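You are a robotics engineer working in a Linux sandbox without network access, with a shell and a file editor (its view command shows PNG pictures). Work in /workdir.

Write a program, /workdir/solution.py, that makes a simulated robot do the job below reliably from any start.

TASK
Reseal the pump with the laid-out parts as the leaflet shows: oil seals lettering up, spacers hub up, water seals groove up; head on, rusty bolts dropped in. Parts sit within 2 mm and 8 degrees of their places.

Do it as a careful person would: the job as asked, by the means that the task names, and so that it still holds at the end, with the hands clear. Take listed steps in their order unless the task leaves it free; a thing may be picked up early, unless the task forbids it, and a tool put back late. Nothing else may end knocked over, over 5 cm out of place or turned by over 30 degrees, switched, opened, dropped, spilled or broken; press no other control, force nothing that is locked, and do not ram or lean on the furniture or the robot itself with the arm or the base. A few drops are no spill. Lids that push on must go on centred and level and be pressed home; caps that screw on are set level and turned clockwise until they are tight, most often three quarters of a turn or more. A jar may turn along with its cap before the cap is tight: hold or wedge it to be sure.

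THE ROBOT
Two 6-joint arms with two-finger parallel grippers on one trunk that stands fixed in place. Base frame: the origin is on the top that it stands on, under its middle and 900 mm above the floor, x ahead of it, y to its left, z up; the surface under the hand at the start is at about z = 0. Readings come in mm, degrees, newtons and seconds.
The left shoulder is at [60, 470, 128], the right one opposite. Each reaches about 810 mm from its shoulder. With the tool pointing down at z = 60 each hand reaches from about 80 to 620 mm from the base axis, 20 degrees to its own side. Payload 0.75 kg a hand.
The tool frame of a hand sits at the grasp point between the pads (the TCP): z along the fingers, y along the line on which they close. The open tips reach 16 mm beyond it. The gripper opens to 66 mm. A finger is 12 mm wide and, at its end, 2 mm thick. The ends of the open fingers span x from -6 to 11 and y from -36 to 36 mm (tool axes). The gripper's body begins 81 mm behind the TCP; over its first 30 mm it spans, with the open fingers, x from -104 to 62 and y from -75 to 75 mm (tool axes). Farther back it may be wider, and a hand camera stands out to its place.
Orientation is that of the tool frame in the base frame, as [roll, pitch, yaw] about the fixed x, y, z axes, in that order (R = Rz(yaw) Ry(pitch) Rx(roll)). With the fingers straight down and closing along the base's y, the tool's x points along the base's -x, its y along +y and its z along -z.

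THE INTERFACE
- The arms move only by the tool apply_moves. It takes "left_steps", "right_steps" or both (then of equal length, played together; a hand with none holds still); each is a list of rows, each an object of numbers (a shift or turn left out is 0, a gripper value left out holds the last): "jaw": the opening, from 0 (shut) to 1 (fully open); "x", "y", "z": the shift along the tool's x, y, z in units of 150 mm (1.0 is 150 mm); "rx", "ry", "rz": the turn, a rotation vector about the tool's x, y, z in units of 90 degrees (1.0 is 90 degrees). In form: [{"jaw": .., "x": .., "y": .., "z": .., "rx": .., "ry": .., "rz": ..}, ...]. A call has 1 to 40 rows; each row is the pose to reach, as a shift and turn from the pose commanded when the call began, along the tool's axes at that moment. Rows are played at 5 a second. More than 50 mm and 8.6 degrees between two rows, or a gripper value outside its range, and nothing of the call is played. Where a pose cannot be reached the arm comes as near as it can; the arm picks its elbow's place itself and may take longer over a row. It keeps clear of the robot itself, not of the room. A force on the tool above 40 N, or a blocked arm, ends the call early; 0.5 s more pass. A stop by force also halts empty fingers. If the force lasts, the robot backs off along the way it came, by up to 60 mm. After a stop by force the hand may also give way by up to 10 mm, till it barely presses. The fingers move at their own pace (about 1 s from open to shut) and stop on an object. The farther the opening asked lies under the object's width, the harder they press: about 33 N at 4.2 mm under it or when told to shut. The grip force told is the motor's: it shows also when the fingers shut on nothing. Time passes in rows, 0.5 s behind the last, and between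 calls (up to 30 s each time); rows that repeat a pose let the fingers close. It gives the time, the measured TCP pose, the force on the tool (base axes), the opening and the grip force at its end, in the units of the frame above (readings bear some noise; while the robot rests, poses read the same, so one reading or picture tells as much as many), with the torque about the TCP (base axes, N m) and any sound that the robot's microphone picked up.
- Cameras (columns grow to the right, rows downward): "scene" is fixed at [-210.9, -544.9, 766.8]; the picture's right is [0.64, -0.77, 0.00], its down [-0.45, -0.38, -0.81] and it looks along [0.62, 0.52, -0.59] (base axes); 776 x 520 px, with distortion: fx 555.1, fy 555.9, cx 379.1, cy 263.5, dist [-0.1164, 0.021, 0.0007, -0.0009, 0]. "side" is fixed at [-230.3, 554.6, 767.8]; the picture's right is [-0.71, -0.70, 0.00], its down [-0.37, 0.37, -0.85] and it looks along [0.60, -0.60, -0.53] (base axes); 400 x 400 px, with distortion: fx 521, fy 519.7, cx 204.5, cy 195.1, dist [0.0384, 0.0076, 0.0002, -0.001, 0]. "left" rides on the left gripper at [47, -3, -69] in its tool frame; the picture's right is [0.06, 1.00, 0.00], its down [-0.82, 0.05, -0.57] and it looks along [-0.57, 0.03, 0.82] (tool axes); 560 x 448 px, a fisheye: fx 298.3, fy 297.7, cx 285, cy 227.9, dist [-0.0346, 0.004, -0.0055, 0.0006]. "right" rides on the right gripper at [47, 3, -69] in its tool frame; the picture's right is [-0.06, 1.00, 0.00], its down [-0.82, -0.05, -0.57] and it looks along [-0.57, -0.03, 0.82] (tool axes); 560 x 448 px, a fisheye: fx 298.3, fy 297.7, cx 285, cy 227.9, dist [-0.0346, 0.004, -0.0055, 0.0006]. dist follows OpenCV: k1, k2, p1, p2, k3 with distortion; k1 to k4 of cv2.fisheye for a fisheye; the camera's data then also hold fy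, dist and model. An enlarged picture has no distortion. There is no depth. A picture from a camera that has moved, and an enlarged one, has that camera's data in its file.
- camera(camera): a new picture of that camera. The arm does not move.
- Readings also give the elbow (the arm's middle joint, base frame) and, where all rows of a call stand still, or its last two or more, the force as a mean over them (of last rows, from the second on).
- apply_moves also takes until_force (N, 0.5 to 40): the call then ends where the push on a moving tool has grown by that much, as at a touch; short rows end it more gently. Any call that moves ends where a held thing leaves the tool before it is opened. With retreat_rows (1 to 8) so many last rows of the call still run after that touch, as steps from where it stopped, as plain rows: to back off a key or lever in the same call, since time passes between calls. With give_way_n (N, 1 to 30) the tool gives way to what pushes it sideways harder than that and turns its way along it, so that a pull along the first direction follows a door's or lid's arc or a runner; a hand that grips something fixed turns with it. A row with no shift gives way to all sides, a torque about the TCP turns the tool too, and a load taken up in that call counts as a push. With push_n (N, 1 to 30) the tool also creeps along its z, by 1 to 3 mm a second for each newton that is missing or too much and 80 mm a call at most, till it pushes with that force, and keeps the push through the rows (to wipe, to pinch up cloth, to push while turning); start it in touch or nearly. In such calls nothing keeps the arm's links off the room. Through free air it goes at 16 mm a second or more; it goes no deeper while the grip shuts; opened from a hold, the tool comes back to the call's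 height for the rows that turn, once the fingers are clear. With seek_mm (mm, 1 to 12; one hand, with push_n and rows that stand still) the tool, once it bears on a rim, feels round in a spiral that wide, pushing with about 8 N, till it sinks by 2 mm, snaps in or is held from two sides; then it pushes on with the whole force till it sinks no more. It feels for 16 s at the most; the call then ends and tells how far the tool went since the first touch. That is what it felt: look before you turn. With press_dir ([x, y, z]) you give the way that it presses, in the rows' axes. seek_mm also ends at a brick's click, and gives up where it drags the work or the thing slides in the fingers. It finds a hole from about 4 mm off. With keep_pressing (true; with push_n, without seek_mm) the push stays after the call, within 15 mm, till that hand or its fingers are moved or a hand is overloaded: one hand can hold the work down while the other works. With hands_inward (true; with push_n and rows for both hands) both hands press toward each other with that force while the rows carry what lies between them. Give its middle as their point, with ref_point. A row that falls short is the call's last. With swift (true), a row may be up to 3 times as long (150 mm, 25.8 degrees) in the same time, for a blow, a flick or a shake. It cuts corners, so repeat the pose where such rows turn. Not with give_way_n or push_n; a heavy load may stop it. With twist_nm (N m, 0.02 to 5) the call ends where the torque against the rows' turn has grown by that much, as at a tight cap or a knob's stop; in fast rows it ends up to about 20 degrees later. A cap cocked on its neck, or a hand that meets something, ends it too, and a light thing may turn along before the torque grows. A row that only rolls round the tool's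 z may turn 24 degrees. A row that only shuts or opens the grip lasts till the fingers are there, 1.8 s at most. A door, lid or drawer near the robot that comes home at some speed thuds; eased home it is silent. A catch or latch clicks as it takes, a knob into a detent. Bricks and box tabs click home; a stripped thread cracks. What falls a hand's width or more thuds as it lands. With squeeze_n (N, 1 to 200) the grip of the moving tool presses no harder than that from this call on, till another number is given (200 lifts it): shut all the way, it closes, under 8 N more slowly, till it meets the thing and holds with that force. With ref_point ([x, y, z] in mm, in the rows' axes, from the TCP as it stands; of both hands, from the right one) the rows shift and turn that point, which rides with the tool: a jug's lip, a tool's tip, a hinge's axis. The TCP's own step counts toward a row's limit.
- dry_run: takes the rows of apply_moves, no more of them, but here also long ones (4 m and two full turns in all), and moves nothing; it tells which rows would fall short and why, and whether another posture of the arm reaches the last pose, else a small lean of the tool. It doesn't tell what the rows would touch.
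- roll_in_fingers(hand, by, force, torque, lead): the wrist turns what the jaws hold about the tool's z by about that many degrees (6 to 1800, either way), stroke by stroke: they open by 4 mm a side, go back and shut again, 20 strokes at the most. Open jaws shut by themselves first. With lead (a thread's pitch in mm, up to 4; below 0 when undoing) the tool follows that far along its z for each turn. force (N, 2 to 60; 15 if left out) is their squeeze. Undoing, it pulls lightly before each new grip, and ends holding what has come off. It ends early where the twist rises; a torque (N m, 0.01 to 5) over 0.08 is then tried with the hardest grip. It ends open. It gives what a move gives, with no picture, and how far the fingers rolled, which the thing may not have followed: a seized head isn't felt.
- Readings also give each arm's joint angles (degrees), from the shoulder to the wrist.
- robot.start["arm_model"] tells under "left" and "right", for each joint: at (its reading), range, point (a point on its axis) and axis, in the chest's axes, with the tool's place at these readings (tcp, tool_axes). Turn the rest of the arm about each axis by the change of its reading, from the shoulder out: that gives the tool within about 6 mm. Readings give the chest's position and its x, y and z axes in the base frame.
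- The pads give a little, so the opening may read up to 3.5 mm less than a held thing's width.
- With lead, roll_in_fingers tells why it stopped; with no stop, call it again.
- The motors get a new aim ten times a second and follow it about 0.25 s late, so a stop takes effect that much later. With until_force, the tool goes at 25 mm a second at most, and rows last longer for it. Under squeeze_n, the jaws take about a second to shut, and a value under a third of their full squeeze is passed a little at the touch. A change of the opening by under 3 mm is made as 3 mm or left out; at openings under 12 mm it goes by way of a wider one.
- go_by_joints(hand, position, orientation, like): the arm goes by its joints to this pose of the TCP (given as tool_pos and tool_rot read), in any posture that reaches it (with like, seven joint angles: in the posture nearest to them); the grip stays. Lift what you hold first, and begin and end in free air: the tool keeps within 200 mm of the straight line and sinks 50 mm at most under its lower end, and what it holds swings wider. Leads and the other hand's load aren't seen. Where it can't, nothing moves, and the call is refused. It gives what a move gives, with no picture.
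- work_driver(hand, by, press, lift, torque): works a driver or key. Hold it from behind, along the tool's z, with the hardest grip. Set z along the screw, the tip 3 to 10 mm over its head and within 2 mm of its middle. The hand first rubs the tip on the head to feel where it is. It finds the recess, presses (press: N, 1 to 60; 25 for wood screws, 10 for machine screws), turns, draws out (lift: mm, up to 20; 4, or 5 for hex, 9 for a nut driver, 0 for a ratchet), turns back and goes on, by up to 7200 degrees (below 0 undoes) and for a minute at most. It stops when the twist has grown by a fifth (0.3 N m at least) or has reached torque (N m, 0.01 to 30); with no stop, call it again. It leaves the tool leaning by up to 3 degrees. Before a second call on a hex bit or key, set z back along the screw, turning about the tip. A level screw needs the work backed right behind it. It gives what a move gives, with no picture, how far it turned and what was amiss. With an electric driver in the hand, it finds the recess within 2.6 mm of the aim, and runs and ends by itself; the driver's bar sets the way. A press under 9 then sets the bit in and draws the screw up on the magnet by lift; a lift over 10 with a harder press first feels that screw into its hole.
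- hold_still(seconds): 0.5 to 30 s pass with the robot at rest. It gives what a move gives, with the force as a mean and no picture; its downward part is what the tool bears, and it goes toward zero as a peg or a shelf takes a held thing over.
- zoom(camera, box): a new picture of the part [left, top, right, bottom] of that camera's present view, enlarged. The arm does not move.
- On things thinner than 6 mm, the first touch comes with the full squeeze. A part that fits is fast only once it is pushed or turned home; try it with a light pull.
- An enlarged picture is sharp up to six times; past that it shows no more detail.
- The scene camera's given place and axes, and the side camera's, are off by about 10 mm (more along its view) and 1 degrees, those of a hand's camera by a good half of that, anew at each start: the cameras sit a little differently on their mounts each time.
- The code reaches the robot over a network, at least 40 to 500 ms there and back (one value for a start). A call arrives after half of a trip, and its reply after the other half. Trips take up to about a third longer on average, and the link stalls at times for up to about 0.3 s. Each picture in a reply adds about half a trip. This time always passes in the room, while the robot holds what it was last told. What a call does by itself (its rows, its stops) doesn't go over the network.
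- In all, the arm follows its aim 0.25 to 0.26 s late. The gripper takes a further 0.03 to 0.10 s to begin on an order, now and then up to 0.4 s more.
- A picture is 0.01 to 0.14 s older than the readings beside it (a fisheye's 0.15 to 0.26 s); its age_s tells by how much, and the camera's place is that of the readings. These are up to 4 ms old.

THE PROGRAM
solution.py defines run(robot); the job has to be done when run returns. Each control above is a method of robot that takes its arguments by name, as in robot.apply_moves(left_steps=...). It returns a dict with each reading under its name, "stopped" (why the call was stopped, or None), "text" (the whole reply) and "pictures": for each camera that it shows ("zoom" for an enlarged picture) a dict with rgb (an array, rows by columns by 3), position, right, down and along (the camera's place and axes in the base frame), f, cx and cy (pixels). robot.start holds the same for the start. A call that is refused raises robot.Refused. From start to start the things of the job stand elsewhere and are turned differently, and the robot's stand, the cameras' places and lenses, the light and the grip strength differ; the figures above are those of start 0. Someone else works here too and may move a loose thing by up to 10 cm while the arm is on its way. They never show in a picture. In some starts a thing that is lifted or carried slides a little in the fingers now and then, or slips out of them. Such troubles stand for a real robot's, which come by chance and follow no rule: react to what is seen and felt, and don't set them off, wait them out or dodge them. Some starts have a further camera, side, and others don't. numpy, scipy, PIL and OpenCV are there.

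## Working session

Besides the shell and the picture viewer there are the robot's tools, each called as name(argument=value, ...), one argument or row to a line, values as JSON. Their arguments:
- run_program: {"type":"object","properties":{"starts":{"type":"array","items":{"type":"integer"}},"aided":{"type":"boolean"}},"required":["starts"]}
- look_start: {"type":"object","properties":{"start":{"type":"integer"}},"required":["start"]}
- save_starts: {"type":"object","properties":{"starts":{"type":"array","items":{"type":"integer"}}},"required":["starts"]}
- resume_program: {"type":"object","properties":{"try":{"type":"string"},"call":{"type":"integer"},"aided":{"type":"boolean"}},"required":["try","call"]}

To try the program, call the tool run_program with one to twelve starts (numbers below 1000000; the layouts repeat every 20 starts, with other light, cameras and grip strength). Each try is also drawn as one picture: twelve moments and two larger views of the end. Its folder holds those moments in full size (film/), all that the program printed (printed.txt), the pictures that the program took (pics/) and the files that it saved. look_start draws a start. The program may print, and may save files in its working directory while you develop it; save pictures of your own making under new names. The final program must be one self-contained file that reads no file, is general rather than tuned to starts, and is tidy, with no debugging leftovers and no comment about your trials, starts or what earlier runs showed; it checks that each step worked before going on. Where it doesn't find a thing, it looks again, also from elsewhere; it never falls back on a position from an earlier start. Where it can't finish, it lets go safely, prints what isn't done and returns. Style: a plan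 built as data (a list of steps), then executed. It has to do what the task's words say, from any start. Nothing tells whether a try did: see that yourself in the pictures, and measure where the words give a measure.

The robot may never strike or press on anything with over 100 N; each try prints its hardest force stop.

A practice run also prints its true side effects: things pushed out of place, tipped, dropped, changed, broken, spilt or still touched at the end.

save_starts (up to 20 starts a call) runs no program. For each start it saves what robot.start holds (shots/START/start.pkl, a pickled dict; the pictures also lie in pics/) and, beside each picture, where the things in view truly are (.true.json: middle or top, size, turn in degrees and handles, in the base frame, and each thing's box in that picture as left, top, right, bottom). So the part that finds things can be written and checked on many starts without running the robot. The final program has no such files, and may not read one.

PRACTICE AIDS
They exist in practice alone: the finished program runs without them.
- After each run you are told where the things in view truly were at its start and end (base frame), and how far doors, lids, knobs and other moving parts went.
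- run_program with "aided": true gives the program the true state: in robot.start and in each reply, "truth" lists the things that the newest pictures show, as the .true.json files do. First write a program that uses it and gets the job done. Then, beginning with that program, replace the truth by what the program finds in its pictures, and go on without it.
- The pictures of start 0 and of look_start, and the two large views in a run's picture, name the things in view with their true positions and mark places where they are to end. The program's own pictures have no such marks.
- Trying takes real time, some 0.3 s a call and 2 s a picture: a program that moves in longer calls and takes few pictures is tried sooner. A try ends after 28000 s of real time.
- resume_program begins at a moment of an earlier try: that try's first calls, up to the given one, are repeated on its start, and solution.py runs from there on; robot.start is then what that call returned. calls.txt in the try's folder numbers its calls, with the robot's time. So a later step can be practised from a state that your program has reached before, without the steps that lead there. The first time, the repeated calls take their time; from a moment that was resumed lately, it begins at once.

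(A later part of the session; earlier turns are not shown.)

View /tmp/m.png

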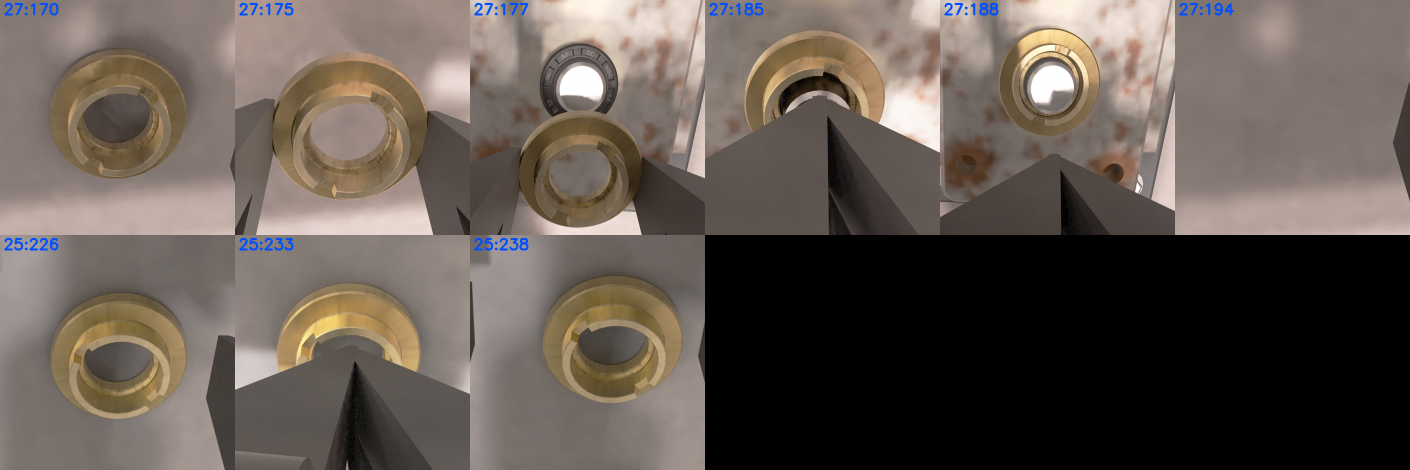

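```bash
cd /workdir; ls; wc -l dev/src/*; cat dev/src/a_core.py
```

```text
dev
mont.py
pics
runs
shots
solution.py
start0
   660 dev/src/a_core.py
   183 dev/src/b_edges.py
   136 dev/src/c_parts.py
   123 dev/src/d_map.py
   176 dev/src/e_see.py
   111 dev/src/f_bench.py
   181 dev/src/g_stock.py
   177 dev/src/h_handle.py
   161 dev/src/i_rings.py
   233 dev/src/j_head.py
    65 dev/src/k_bolts.py
    56 dev/src/z_plan.py
  2262 total
import math
from functools import partial
from itertools import product

import cv2
import numpy as np
from scipy import ndimage
from scipy.spatial.transform import Rotation

UP = np.array([0.0, 0.0, 1.0])
EX, EY = np.eye(3)[:2]
HANDS = ("left", "right")


class Failed(Exception):
    """A step could not be done."""


class Lost(Failed):
    """A thing is not where it was thought to be; a new look round may help."""


# ---------------------------------------------------------------- geometry

def vec(*values):
    return np.array(values, float)


def norm(v):
    return float(np.linalg.norm(v))


def unit(v):
    v = np.asarray(v, float)
    return v / (np.linalg.norm(v, axis=-1, keepdims=True) + 1e-12)


def turn(rotvec):
    """Rotation matrix of a rotation vector in degrees."""
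    return cv2.Rodrigues(np.radians(np.asarray(rotvec, float)))[0]


def turn_of(rot):
    return np.degrees(Rotation.from_matrix(rot).as_rotvec())


def rot_y(deg):
    c, s = math.cos(math.radians(deg)), math.sin(math.radians(deg))
    return np.array([[c, 0, s], [0, 1, 0], [-s, 0, c]])


def rot_z(deg):
    c, s = math.cos(math.radians(deg)), math.sin(math.radians(deg))
    return np.array([[c, -s, 0], [s, c, 0], [0, 0, 1]])


def swing(a, b):
    """The least rotation that takes direction a to direction b."""
    axis = np.cross(unit(a), unit(b))
    return turn(unit(axis) * math.degrees(math.atan2(norm(axis), unit(a) @ unit(b))))


def angle_between(a, b):
    return math.degrees(math.acos(np.clip(unit(a) @ unit(b), -1, 1)))


def heading(v):
    return math.degrees(math.atan2(v[1], v[0]))


def wrap(deg):
    return (deg + 180) % 360 - 180


def nearest_rotation(m):
    u, _, vt = np.linalg.svd(m)
    return u @ vt


def attitude(yaw, lean=0.0):
    """Fingers down, the camera looking toward yaw; a positive lean raises the camera."""
    return rot_z(yaw) @ rot_y(180 + lean)


class Pose:
    """A rigid transform."""

    def __init__(self, p, rot):
        self.p, self.rot = np.asarray(p, float), np.asarray(rot, float)

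    def __matmul__(self, other):
        return Pose(self.p + self.rot @ other.p, self.rot @ other.rot)

    def __call__(self, points):
        return np.asarray(points, float) @ self.rot.T + self.p

    def inv(self):
        return Pose(-self.rot.T @ self.p, self.rot.T)

    def shifted(self, d):
        return Pose(self.p + d, self.rot)

    def toward(self, other, part):
        w = turn_of(self.rot.T @ other.rot)
        return Pose(self.p + part * (other.p - self.p), self.rot @ turn(part * w))


def pose_at(point, in_tool, rot):
    """The tool pose of this rotation that brings a point of the tool to a place."""
    return Pose(point - rot @ in_tool, rot)


class Kinematics:
    """An arm with a spherical wrist, its lengths taken from the robot's arm model."""

    JOINTS = [0, 1, 3, 4, 5, 6]

    def __init__(self, model, chest):
        axes = unit(np.array(model["axis"])[self.JOINTS])
        points = np.array(model["point"])[self.JOINTS] + chest
        link = Pose(np.zeros(3), np.eye(3))
        zero_axes, zero_points = [], []
        for axis, point, at in zip(axes, points, np.array(model["at"])[self.JOINTS]):
            zero_axes.append(link.rot @ axis)
            zero_points.append(link(point))
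            back = turn(-at * axis)
            link = link @ Pose(point - back @ point, back)
        self.sign = np.round(np.sum(zero_axes, axis=1))
        self.range = np.array(model["range"])[self.JOINTS]
        self.shoulder = zero_points[1]
        upper = zero_points[2] - self.shoulder
        self.upper = norm(upper)
        self.crank = math.degrees(math.atan2(upper[0], upper[2]))
        self.fore = norm(zero_points[4] - zero_points[2])
        self.hand = norm(link(np.array(model["tcp"]) + chest) - zero_points[4])

    def frames(self, q):
        """The elbow, the wrist and the tool's pose."""
        t = q * self.sign
        base = rot_z(t[0])
        elbow = self.shoulder + self.upper * (base @ rot_y(t[1] + self.crank))[:, 2]
        fore = base @ rot_y(t[1] + t[2])
        wrist = elbow + self.fore * fore[:, 2]
        rot = fore @ rot_z(t[3]) @ rot_y(t[4]) @ rot_z(t[5])
        return elbow, wrist, Pose(wrist + self.hand * rot[:, 2], rot)

    def forward(self, q):
        return self.frames(q)[2]

    def inverse(self, pose, near=None):
        """Joint angles with the wrist bent down (or nearest to `near`); None out of reach."""
        w = pose.p - self.hand * pose.rot[:, 2] - self.shoulder
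        bend = (w @ w - self.upper ** 2 - self.fore ** 2) / (2 * self.upper * self.fore)
        if abs(bend) > 1:
            if near is None:
                return None
            bend = np.sign(bend)
        bend = math.acos(bend)
        rise = math.atan2(math.hypot(w[0], w[1]), w[2]) - math.atan2(
            self.fore * math.sin(bend), self.upper + self.fore * math.cos(bend))
        t = [heading(w), math.degrees(rise) - self.crank, math.degrees(bend) + self.crank]
        m = (rot_z(t[0]) @ rot_y(t[1] + t[2])).T @ pose.rot
        t += [heading(m[:, 2]), math.degrees(math.acos(np.clip(m[2, 2], -1, 1))),
              heading((-m[2, 0], m[2, 1]))]
        q = np.array(t) * self.sign
        if near is None:
            return q
        other = q * [1, 1, 1, 1, -1, 1] + [0, 0, 0, 180, 0, 180]
        options = [near + wrap(o - near) for o in (q, other)]
        return min(options, key=lambda o: np.abs(o - near).sum())

    def jacobian(self, q, in_tool):
        """Shift of a point of the tool (mm) and the tool's turn, per degree of each joint."""
        here = self.forward(q)
        columns = []
        for d in np.eye(6) * 0.01:
            there = self.forward(q + d)
            spin = there.rot @ here.rot.T
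            columns.append(np.r_[there(in_tool) - here(in_tool),
                                 np.degrees([spin[2, 1], spin[0, 2], spin[1, 0]])] * 100)
        return np.array(columns).T


# ---------------------------------------------------------------- pictures

class Picture:
    """A hand camera's picture; its pose follows the arm's present calibration."""

    def __init__(self, data, arm):
        self.rgb = np.ascontiguousarray(data["rgb"])
        self.height, self.width = self.rgb.shape[:2]
        self.focal = vec(data["f"], data.get("fy", data["f"]))
        self.centre = vec(data["cx"], data["cy"])
        self.dist = np.array(data["dist"], float) if data.get("model") == "fisheye" else None
        axes = np.array([data["right"], data["down"], data["along"]], float).T
        self.given = Pose(data["position"], nearest_rotation(axes))
        self.arm, self.jaw, self.tool_read = arm, arm.jaw, arm.read_pose()
        self.locate()

    def locate(self):
        self.q = self.arm.joints_of_camera(self.given, self.tool_read)
        self.tool = self.arm.true_pose(self.q)
        self.camera = self.tool @ self.arm.mount

    def stretch(self, angle):
        k, a = self.dist, angle * angle
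        return 1 + a * (k[0] + a * (k[1] + a * (k[2] + a * k[3])))

    def pixels(self, local):
        """Pixels of points given in the camera's frame."""
        if self.dist is None:
            return self.centre + self.focal * local[..., :2] / np.maximum(local[..., 2:], 1e-6)
        r = np.hypot(local[..., 0], local[..., 1]) + 1e-12
        angle = np.minimum(np.arctan2(r, local[..., 2]), 1.25)
        return self.centre + self.focal * local[..., :2] * (angle * self.stretch(angle) / r)[..., None]

    def project(self, points):
        return self.pixels((np.asarray(points, float) - self.camera.p) @ self.camera.rot)

    def rays(self, uv):
        """Directions of pixels in the camera's frame."""
        xy = (np.asarray(uv, float) - self.centre) / self.focal
        if self.dist is None:
            return unit(np.concatenate([xy, np.ones_like(xy[..., :1])], -1))
        r = np.linalg.norm(xy, axis=-1, keepdims=True) + 1e-12
        angle = r
        for _ in range(8):
            angle = r / self.stretch(np.minimum(angle, 1.25))
        return np.concatenate([xy / r * np.sin(angle), np.cos(angle)], -1)

    def on_level(self, uv, z):
        d = self.rays(uv) @ self.camera.rot.T
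        return self.camera.p + d * ((z - self.camera.p[2]) / d[..., 2])[..., None]

    def shows(self, uv, margin=0):
        inside = ((uv[..., 0] >= margin) & (uv[..., 0] <= self.width - 1 - margin)
                  & (uv[..., 1] >= margin) & (uv[..., 1] <= self.height - 1 - margin))
        if self.dist is None:
            return inside
        return inside & (np.linalg.norm((uv - self.centre) / self.focal, axis=-1) < 0.93)

    def sample(self, image, uv):
        """Values of an image of this picture's size at a 2-D array of pixels."""
        uv = uv.astype(np.float32)
        return cv2.remap(image, uv[..., 0], uv[..., 1], cv2.INTER_LINEAR,
                         borderMode=cv2.BORDER_REPLICATE)

    def gray(self):
        return cv2.cvtColor(self.rgb.astype(np.float32), cv2.COLOR_RGB2GRAY)


# ---------------------------------------------------------------- the arm

OPEN = 66.0
TIP = vec(2.8, 0.5, 16)  # the middle of the fingers' ends, in the tool's frame
WAIST, SHOULDER, ELBOW, FOREARM, WRIST, ROLL = range(6)
STIFFNESS = vec(0.75, 3.6, 3.8, 1.0, 1.5, 0.5)  # N m a degree


class Arm:
    """One arm: its calibration, its commanded pose and its moves, all in true coordinates."""

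    def __init__(self, robot, hand):
        start = robot.start
        self.robot, self.hand, self.side = robot, hand, 1 if hand == "left" else -1
        self.kin = Kinematics(start["arm_model"][hand], np.array(start["chest position"]))
        self.reading = start
        self.q = np.array(start[hand + "_joint angles"])[Kinematics.JOINTS]
        self.note(start)
        self.command, self.load = self.read_pose(), 0.0
        self.offset = np.zeros(6)
        camera = start["pictures"][hand]
        axes = nearest_rotation(np.array([camera["right"], camera["down"], camera["along"]]).T)
        self.given_mount = self.read_pose().inv() @ Pose(camera["position"], axes)
        self.given_bias = np.zeros(3)
        self.mount = self.given_mount
        self.lens = Picture(camera, self)

    def read_pose(self):
        rot = Rotation.from_euler("xyz", self.reading[self.hand + "_tool_rot"], degrees=True)
        return Pose(self.reading[self.hand + "_tool_pos"], rot.as_matrix())

    def note(self, reading):
        self.reading = reading
        self.jaw = reading[self.hand + "_gripper_width"]
        near = np.array(reading[self.hand + "_joint angles"])[Kinematics.JOINTS]
        self.q = self.kin.inverse(self.read_pose(), near)

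    def joints_of_camera(self, given, tool_read):
        pose = given.shifted(-self.given_bias) @ self.given_mount.inv()
        return self.kin.inverse(pose, self.kin.inverse(tool_read, self.q))

    def true_pose(self, q=None):
        return self.kin.forward((self.q if q is None else q) + self.offset)

    def joints(self, pose, near=None):
        """Joint readings at which the tool truly has this pose."""
        q = self.kin.inverse(pose, None if near is None else near + self.offset)
        return None if q is None else q - self.offset

    def margin(self, q):
        """Degrees that this posture keeps from the joints' limits and from singular postures."""
        if q is None:
            return -99.0
        limits = min((q - self.kin.range[:, 0]).min(), (self.kin.range[:, 1] - q).min())
        return min(limits, q[2] - self.kin.crank - 10, abs(q[4]) - 12)

    def strain(self, q):
        """How ill a posture suits fine work; infinite if it cannot be taken."""
        if self.margin(q) < 3 or q[ELBOW] < 42:
            return math.inf
        return (max(0, 62 - q[ELBOW]) + 0.4 * max(0, abs(q[FOREARM]) - 55) + max(0, 30 - q[WRIST])
                + 0.1 * max(0, abs(q[ROLL]) - 90) + 0.3 * max(0, q[WRIST] - 110))

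    def look(self):
        data = self.robot.camera(camera=self.hand)["pictures"][self.hand]
        return self.seen(data)

    def zoom(self, points, margin=0.0):
        """An enlarged picture round these points."""
        points = np.atleast_2d(points)
        camera = self.true_pose() @ self.mount
        uv = self.lens.pixels(camera.inv()(points))
        pad = margin * self.lens.focal[0] / norm(points.mean(0) - camera.p)
        half = min(max((uv.max(0) - uv.min(0)).max() / 2 + pad, 42), 200)
        size = vec(self.lens.width, self.lens.height)
        middle = np.clip((uv.max(0) + uv.min(0)) / 2, half, size - half)
        box = [int(round(v)) for v in np.r_[middle - half, middle + half]]
        return self.seen(self.robot.zoom(camera=self.hand, box=box)["pictures"]["zoom"])

    def seen(self, data):
        picture = Picture(data, self)
        self.q = picture.q
        return picture

    def play(self, poses, jaws, **options):
        """Send commanded poses as rows, in as few calls as the limits allow; gives why it stopped."""
        queue, last = [], self.command
        for pose, jaw in zip(poses, jaws):
            count = math.ceil(max(norm(pose.p - last.p) / 48, norm(turn_of(last.rot.T @ pose.rot)) / 8, 1))
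            queue += [(last.toward(pose, (k + 1) / count), jaw) for k in range(count)]
            last = pose
        stopped = None
        while queue and not stopped:
            rows = []
            for pose, jaw in queue[:40]:
                step = self.command.inv() @ pose
                spin = turn_of(step.rot)
                if norm(spin) > 150:
                    break
                row = dict(zip(("x", "y", "z", "rx", "ry", "rz"),
                               map(float, np.r_[step.p / 150, spin / 90])))
                if jaw is not None:
                    row["jaw"] = float(np.clip(jaw / OPEN, 0, 1))
                rows.append(row)
            self.note(self.robot.apply_moves(**{self.hand + "_steps": rows}, **options))
            self.command, queue = queue[len(rows) - 1][0], queue[len(rows):]
            stopped = self.reading["stopped"] or ("out of reach" in self.reading["text"] and "out of reach")
        if stopped:
            self.take_command()
        return stopped

    def droop(self, q):
        """How far each joint hangs behind its command by gravity, and trails it by friction."""
        elbow, wrist, tool = self.kin.frames(q)
        t = q * self.kin.sign
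        fore = rot_z(t[0]) @ rot_y(t[1] + t[2])
        out = (elbow - self.kin.shoulder) @ rot_z(t[0])[:, 0] / self.kin.upper
        lever = np.cross(UP, tool.rot[:, 2])
        roll, pitch = lever @ fore[:, 2], lever @ (fore @ rot_z(t[3]))[:, 1]
        sag = vec(0, -0.56 - 0.84 * out, -0.48, 0.37 * roll, -0.18 * pitch, 0)
        friction = vec(0.14, 0.5 + 0.48 * abs(out), 0.38, 0.13, 0.16, 0.1)
        if self.load:
            extra = self.load * self.kin.jacobian(q, TIP)[2] * 57.3 / 1000 / STIFFNESS
            sag, friction = sag + extra, friction + 0.3 * np.abs(extra)
        return sag, friction

    def take_command(self):
        """Give an absolute command for the present posture, so that the commanded pose is known."""
        pose = self.kin.forward(self.q + self.droop(self.q)[0])
        angles = Rotation.from_matrix(pose.rot).as_euler("xyz", degrees=True)
        try:
            self.note(self.robot.go_by_joints(hand=self.hand, position=pose.p.tolist(), orientation=angles.tolist(),
                                              like=self.reading[self.hand + "_joint angles"]))
        except self.robot.Refused:
            pose = self.read_pose()
        self.command = pose

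    def steps(self, start, goal, pace, straight):
        """Joint angles from start to goal, along a line in space or in the joints."""
        a, b = self.kin.forward(start), self.kin.forward(goal)
        count = max(1, math.ceil(norm(b.p - a.p) / pace))
        while True:
            path = [start]
            for k in range(1, count + 1):
                q = start + (goal - start) * k / count
                path.append(self.kin.inverse(a.toward(b, k / count), q) if straight else q)
            poses = [self.kin.forward(q) for q in path]
            most = max(max(norm(v.p - u.p) / pace, norm(turn_of(u.rot.T @ v.rot)) / 5)
                       for u, v in zip(poses, poses[1:]))
            if most <= 1.001:
                return path[1:]
            count = math.ceil(count * most)

    def follow(self, legs, jaw=None, rest=1, **options):
        """Go through legs of (joint angles, mm a row, straight).

        A joint that moves is led by its friction; one that stands keeps its command.
        """
        path, commands = [self.q], []
        for goal, pace, straight in legs:
            path += self.steps(path[-1], goal, pace, straight)
        sag, friction = self.droop(self.q)
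        lead = np.clip(self.kin.inverse(self.command, self.q) - self.q - sag, -friction - 0.3, friction + 0.3)
        for before, q in zip(path, path[1:]):
            sag, friction = self.droop(q)
            moving = np.clip((q - before) / 0.04, -1, 1)
            lead = friction * moving + (1 - np.abs(moving)) * lead
            commands.append(self.kin.forward(q + sag + lead))
        commands += commands[-1:] * rest
        return self.play(commands, [jaw] * len(commands), **options)

    def move(self, *poses, pace=25.0, **options):
        """Go in straight lines through true poses."""
        legs, q = [], self.q
        for pose in poses:
            q = self.joints(pose, q)
            legs.append((q, pace, True))
        return self.follow(legs, **options)

    def route(self, goal, height, pace=35.0):
        """Legs that rise, swing over at this height of the fingertips, and come down to a true pose."""
        legs = []
        for pose, near in ((self.true_pose(), self.q), (goal, None)):
            rise = max(0.0, height - pose(TIP)[2])
            while rise > 5 and self.margin(self.joints(pose.shifted(rise * UP))) < 0:
                rise -= 5
            legs.append((self.joints(pose.shifted(rise * UP), near), pace, near is not None))
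        return legs + [(self.joints(goal), pace * 0.6, True)]

    def travel(self, goal, height, **options):
        return self.follow(self.route(goal, height), **options)

    def grip(self, width, squeeze=200):
        self.play([self.command] * 2, [width] * 2, squeeze_n=squeeze)

    def relax(self):
        """Stay in place, and press on nothing."""
        self.play([self.kin.forward(self.q + self.droop(self.q)[0])] * 2, [None] * 2)

    def lacking(self, point, target):
        """Turns of shoulder, forearm and wrist that bring a point of the tool to a target, and their mm."""
        joints, turns = [SHOULDER, FOREARM, WRIST], np.zeros(6)
        slopes = self.kin.jacobian(self.q + self.offset, point)[:3]
        for _ in range(2):
            turns[joints] += np.linalg.solve(slopes[:, joints], target - self.true_pose(self.q + turns)(point))
        return turns, turns * np.linalg.norm(slopes, axis=0), slopes

    def above(self, pose, height):
        """Joint angles from which the shoulder alone lowers the tool by this height to a pose."""
        q = self.joints(pose, self.q)
        q[SHOULDER] += height / self.kin.jacobian(q, TIP)[2, SHOULDER]
        return q

    def align(self, point, target, within, tries=6):
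        """Aim the wrist so that the shoulder alone will lower a point of the tool onto a target.

        The joints stick and slip, so each try backs off by a degree and lands anew.
        """
        extra = np.zeros(6)
        for _ in range(tries):
            turns, miss, slopes = self.lacking(point, target)
            if math.hypot(miss[FOREARM], miss[WRIST]) < within:
                break
            wanted = np.isin(np.arange(6), (FOREARM, WRIST)) & (np.abs(miss) > 0.6 * within)
            goal = self.q + wanted * turns
            back = wanted * np.where(slopes[2] > -0.3, 0.8, -0.8)
            self.follow([(goal + back, 25, False), (goal + wanted * extra, 2, False)])
            extra = np.clip(extra + 0.6 * wanted * (goal - self.q), -0.5, 0.5)

    def lower(self, point, z, pace=3.0, urges=0, **options):
        """Bring a point of the tool to a level by the shoulder alone, urging it on where it stays higher."""
        def shoulder_turn():
            miss = z - self.true_pose()(point)[2]
            return np.eye(6)[SHOULDER] * miss / self.kin.jacobian(self.q, point)[2, SHOULDER]

        self.follow([(self.q + shoulder_turn(), pace, False)], **options)
        for _ in range(urges):
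            if self.true_pose()(point)[2] > z + 0.6:
                aim = self.kin.forward(self.kin.inverse(self.command, self.q) + 0.8 * shoulder_turn())
                self.play([aim] * 2, [None] * 2)

    def rise(self, height, pace=8.0, **options):
        return self.move(self.true_pose().shifted(height * UP), pace=pace, **options)


# ---------------------------------------------------------------- self-calibration

def skew(v):
    return np.cross(np.eye(3), v[..., None, :])


def find_features(picture):
    gray = (255 * (picture.gray() / 255) ** 0.6).astype(np.uint8)
    gray = cv2.resize(gray, None, fx=2, fy=2, interpolation=cv2.INTER_CUBIC)
    sift = cv2.SIFT_create(nfeatures=1500, contrastThreshold=0.012)
    keys, codes = sift.detectAndCompute(gray, cv2.resize(picture.arm.open_view, None, fx=2, fy=2))
    uv = (np.array([k.pt for k in keys]) + 0.25) / 2 - 0.5
    return picture.rays(uv), np.sqrt(codes / codes.sum(1, keepdims=True))


def feature_tracks(pictures):
    """Lists of (picture index, ray) that show one and the same spot of the room."""
    features = [find_features(p) for p in pictures]
    parent = {}

    def root(key):
        while parent.setdefault(key, key) != key:
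            key = parent[key]
        return key

    for i, (rays_i, codes_i) in enumerate(features):
        for j, (rays_j, codes_j) in enumerate(features[:i]):
            likeness = codes_i @ codes_j.T
            best = likeness.argmax(1)
            top = np.sqrt(np.maximum(1 - np.partition(likeness, -2, axis=1)[:, -2:], 0))
            a = np.flatnonzero(top[:, 1] < 0.78 * top[:, 0])
            b = best[a]
            one, two = pictures[i].camera, pictures[j].camera
            plane = unit(np.cross(two.p - one.p, rays_i[a] @ one.rot.T))
            fits = np.abs(np.sum(plane * (rays_j[b] @ two.rot.T), 1)) < 0.22
            a, b = a[fits], b[fits]
            if len(a) < 14:
                continue
            _, inlier = cv2.findEssentialMat(
                rays_i[a, :2] / rays_i[a, 2:], rays_j[b, :2] / rays_j[b, 2:], np.eye(3),
                cv2.RANSAC, 0.999, 0.003)
            if inlier is not None and inlier.sum() >= 14:
                for k in np.flatnonzero(inlier):
                    parent[root((i, a[k]))] = root((j, b[k]))
    groups = {}
    for key in list(parent):
        groups.setdefault(root(key), []).append(key)
    return [[(i, features[i][0][k]) for i, k in group] for group in groups.values()
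            if len(group) >= 3 and len({i for i, _ in group}) == len(group)]


def crossing(origins, directions):
    """The point nearest to some rays, and how well they fix it."""
    across = np.eye(3) - directions[:, :, None] * directions[:, None, :]
    total = across.sum(0) + 1e-9 * np.eye(3)
    return np.linalg.solve(total, np.einsum("nij,nj->i", across, origins)), np.linalg.eigvalsh(total)[0]


def open_view(pictures):
    """The part of a hand camera's pictures that its own dark fingers leave free."""
    bright = np.percentile([p.gray() for p in pictures], 85, axis=0)
    return cv2.erode(np.uint8(bright > 0.4 * np.percentile(bright, 80)), np.ones((11, 11)))


def fit_given_mount(arm, pictures):
    """How the camera's given place relates to the tool's reading."""
    rots = [p.tool_read.rot.T @ p.given.rot for p in pictures]
    rows = [np.c_[p.tool_read.rot, np.eye(3)] for p in pictures] + [0.2 * np.eye(6)[3:]]
    gaps = [p.given.p - p.tool_read.p for p in pictures] + [np.zeros(3)]
    x = np.linalg.lstsq(np.vstack(rows), np.concatenate(gaps), rcond=None)[0]
    arm.given_mount, arm.given_bias = Pose(x[:3], nearest_rotation(np.mean(rots, 0))), x[3:]
    arm.mount = arm.given_mount


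def calibrate(arms, pictures):
    """Bundle adjustment of the joints' zero errors and the cameras' mounts; gives the spots."""
    for arm in arms:
        own = [p for p in pictures if p.arm is arm]
        arm.open_view, arm.offset = open_view(own), np.zeros(6)
        fit_given_mount(arm, own)
    for picture in pictures:
        picture.locate()
    tracks, spots = [], []
    for track in feature_tracks(pictures):
        spot, strength = crossing(np.array([pictures[i].camera.p for i, _ in track]),
                                  np.array([pictures[i].camera.rot @ ray for i, ray in track]))
        if strength > 0.02:
            tracks.append(track)
            spots.append(spot)
    if len(tracks) < 60:
        raise Lost("too few features to calibrate the hand cameras")
    spots = np.array(spots)
    view = np.array([i for track in tracks for i, _ in track])
    spot = np.array([k for k, track in enumerate(tracks) for _ in track])
    ray = np.array([r for track in tracks for _, r in track])
    spread = np.r_[np.tile([2, 2, 2, 6, 2, 2, 6, 6, 8, 0.5, 0.5, 0.5], len(arms)),
                   np.tile([0.2, 0.2, 0.2, 0.03, 0.03, 0.03], len(pictures))]
    x = np.zeros(len(spread))
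    first = 12 * len(arms)
    for scale in (30, 20, 10, 10, 5, 5, 3, 2, 1.5, 1, 1, 0.7, 0.7, 0.5, 0.5, 0.5, 0.5, 0.5):
        places, rots = [], []
        slopes = np.zeros((len(pictures), 6, len(x)))
        for i, picture in enumerate(pictures):
            k, arm, own = 12 * arms.index(picture.arm), picture.arm, slice(first + 6 * i, first + 6 * i + 6)
            places.append(picture.camera.p + x[own][:3])
            rots.append(turn(x[own][3:]) @ picture.camera.rot)
            slopes[i, :, k:k + 6] = arm.kin.jacobian(picture.q + arm.offset, arm.mount.p)
            slopes[i, :3, k + 6:k + 9] = slopes[i, 3:, k + 9:k + 12] = picture.tool.rot
            slopes[i, :, own] = np.eye(6)
        to_spot = spots[spot] - np.array(places)[view]
        d, seen = unit(to_spot), np.einsum("nij,nj->ni", np.array(rots)[view], ray)
        error = 300 * (d - seen)
        miss = np.linalg.norm(error, axis=1)
        weight = 3 / np.sqrt(1 + (miss / scale) ** 2)[:, None, None]
        by_spot = (300 * weight * (np.eye(3) - d[:, :, None] * d[:, None, :])
                   / np.linalg.norm(to_spot, axis=1)[:, None, None])
        by_x = np.concatenate([-by_spot, np.radians(300) * weight * skew(seen)], 2) @ slopes[view]
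        error = error[:, :, None] * weight
        own = np.tile(1e-5 * np.eye(3), (len(spots), 1, 1))
        mixed, pull = np.zeros((len(spots), 3, len(x))), np.zeros((len(spots), 3, 1))
        for total, term in ((own, by_spot), (mixed, by_x), (pull, error)):
            np.add.at(total, spot, by_spot.transpose(0, 2, 1) @ term)
        inverse = np.linalg.inv(own)
        flat, shared = by_x.reshape(-1, len(x)), mixed.reshape(-1, len(x))
        step = np.linalg.solve(
            flat.T @ flat - shared.T @ (inverse @ mixed).reshape(-1, len(x)) + np.diag(spread ** -2),
            shared.T @ (inverse @ pull).ravel() - flat.T @ error.ravel() - x / spread ** 2)
        spots -= (inverse @ (pull + mixed @ step[:, None]))[:, :, 0]
        x += step
        for k, arm in enumerate(arms):
            part = x[12 * k:12 * k + 12]
            arm.offset = part[:6].copy()
            arm.mount = Pose(arm.given_mount.p + part[6:9], turn(part[9:]) @ arm.given_mount.rot)
        for picture in pictures:
            picture.locate()
    if np.median(miss) > 0.8:
        raise Lost("the hand cameras' pictures do not agree")
    good = np.bincount(spot, miss > 1, len(spots)) == 0
    return spots[good]


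SURVEY = [  # x, y toward the hand's own side, z, yaw toward that side, lean, sideways lean
    (390, 240, 210, 0, 25, 0),
    (330, 130, 130, 50, 0, 0),
    (260, 120, 200, 20, 20, -15),
    (260, 20, 160, -60, 5, 0),
    (370, 60, 150, -110, -5, -10),
    (420, 20, 140, -45, -15, 0),
    (490, 120, 150, -20, -5, -10),
    (470, 200, 200, -80, 10, -15),
    (400, 200, 240, -130, 15, 10),
    (400, 160, 260, -30, -5, 20),
]


def survey_poses(arm, round_number):
    dx, dy, dz, dyaw = ((0, 0, 0, 0), (-30, 40, 10, 15), (-15, 70, 25, -20))[round_number % 3]
    for x, y, z, yaw, lean, sideways in SURVEY:
        yield Pose((x + dx, arm.side * (y + dy), z + dz),
                   attitude(arm.side * (yaw + dyaw), lean) @ turn((arm.side * sideways, 0, 0)))


def park(arm):
    arm.travel(Pose((270, arm.side * 420, 240), attitude(-arm.side * 15)), 200)
```

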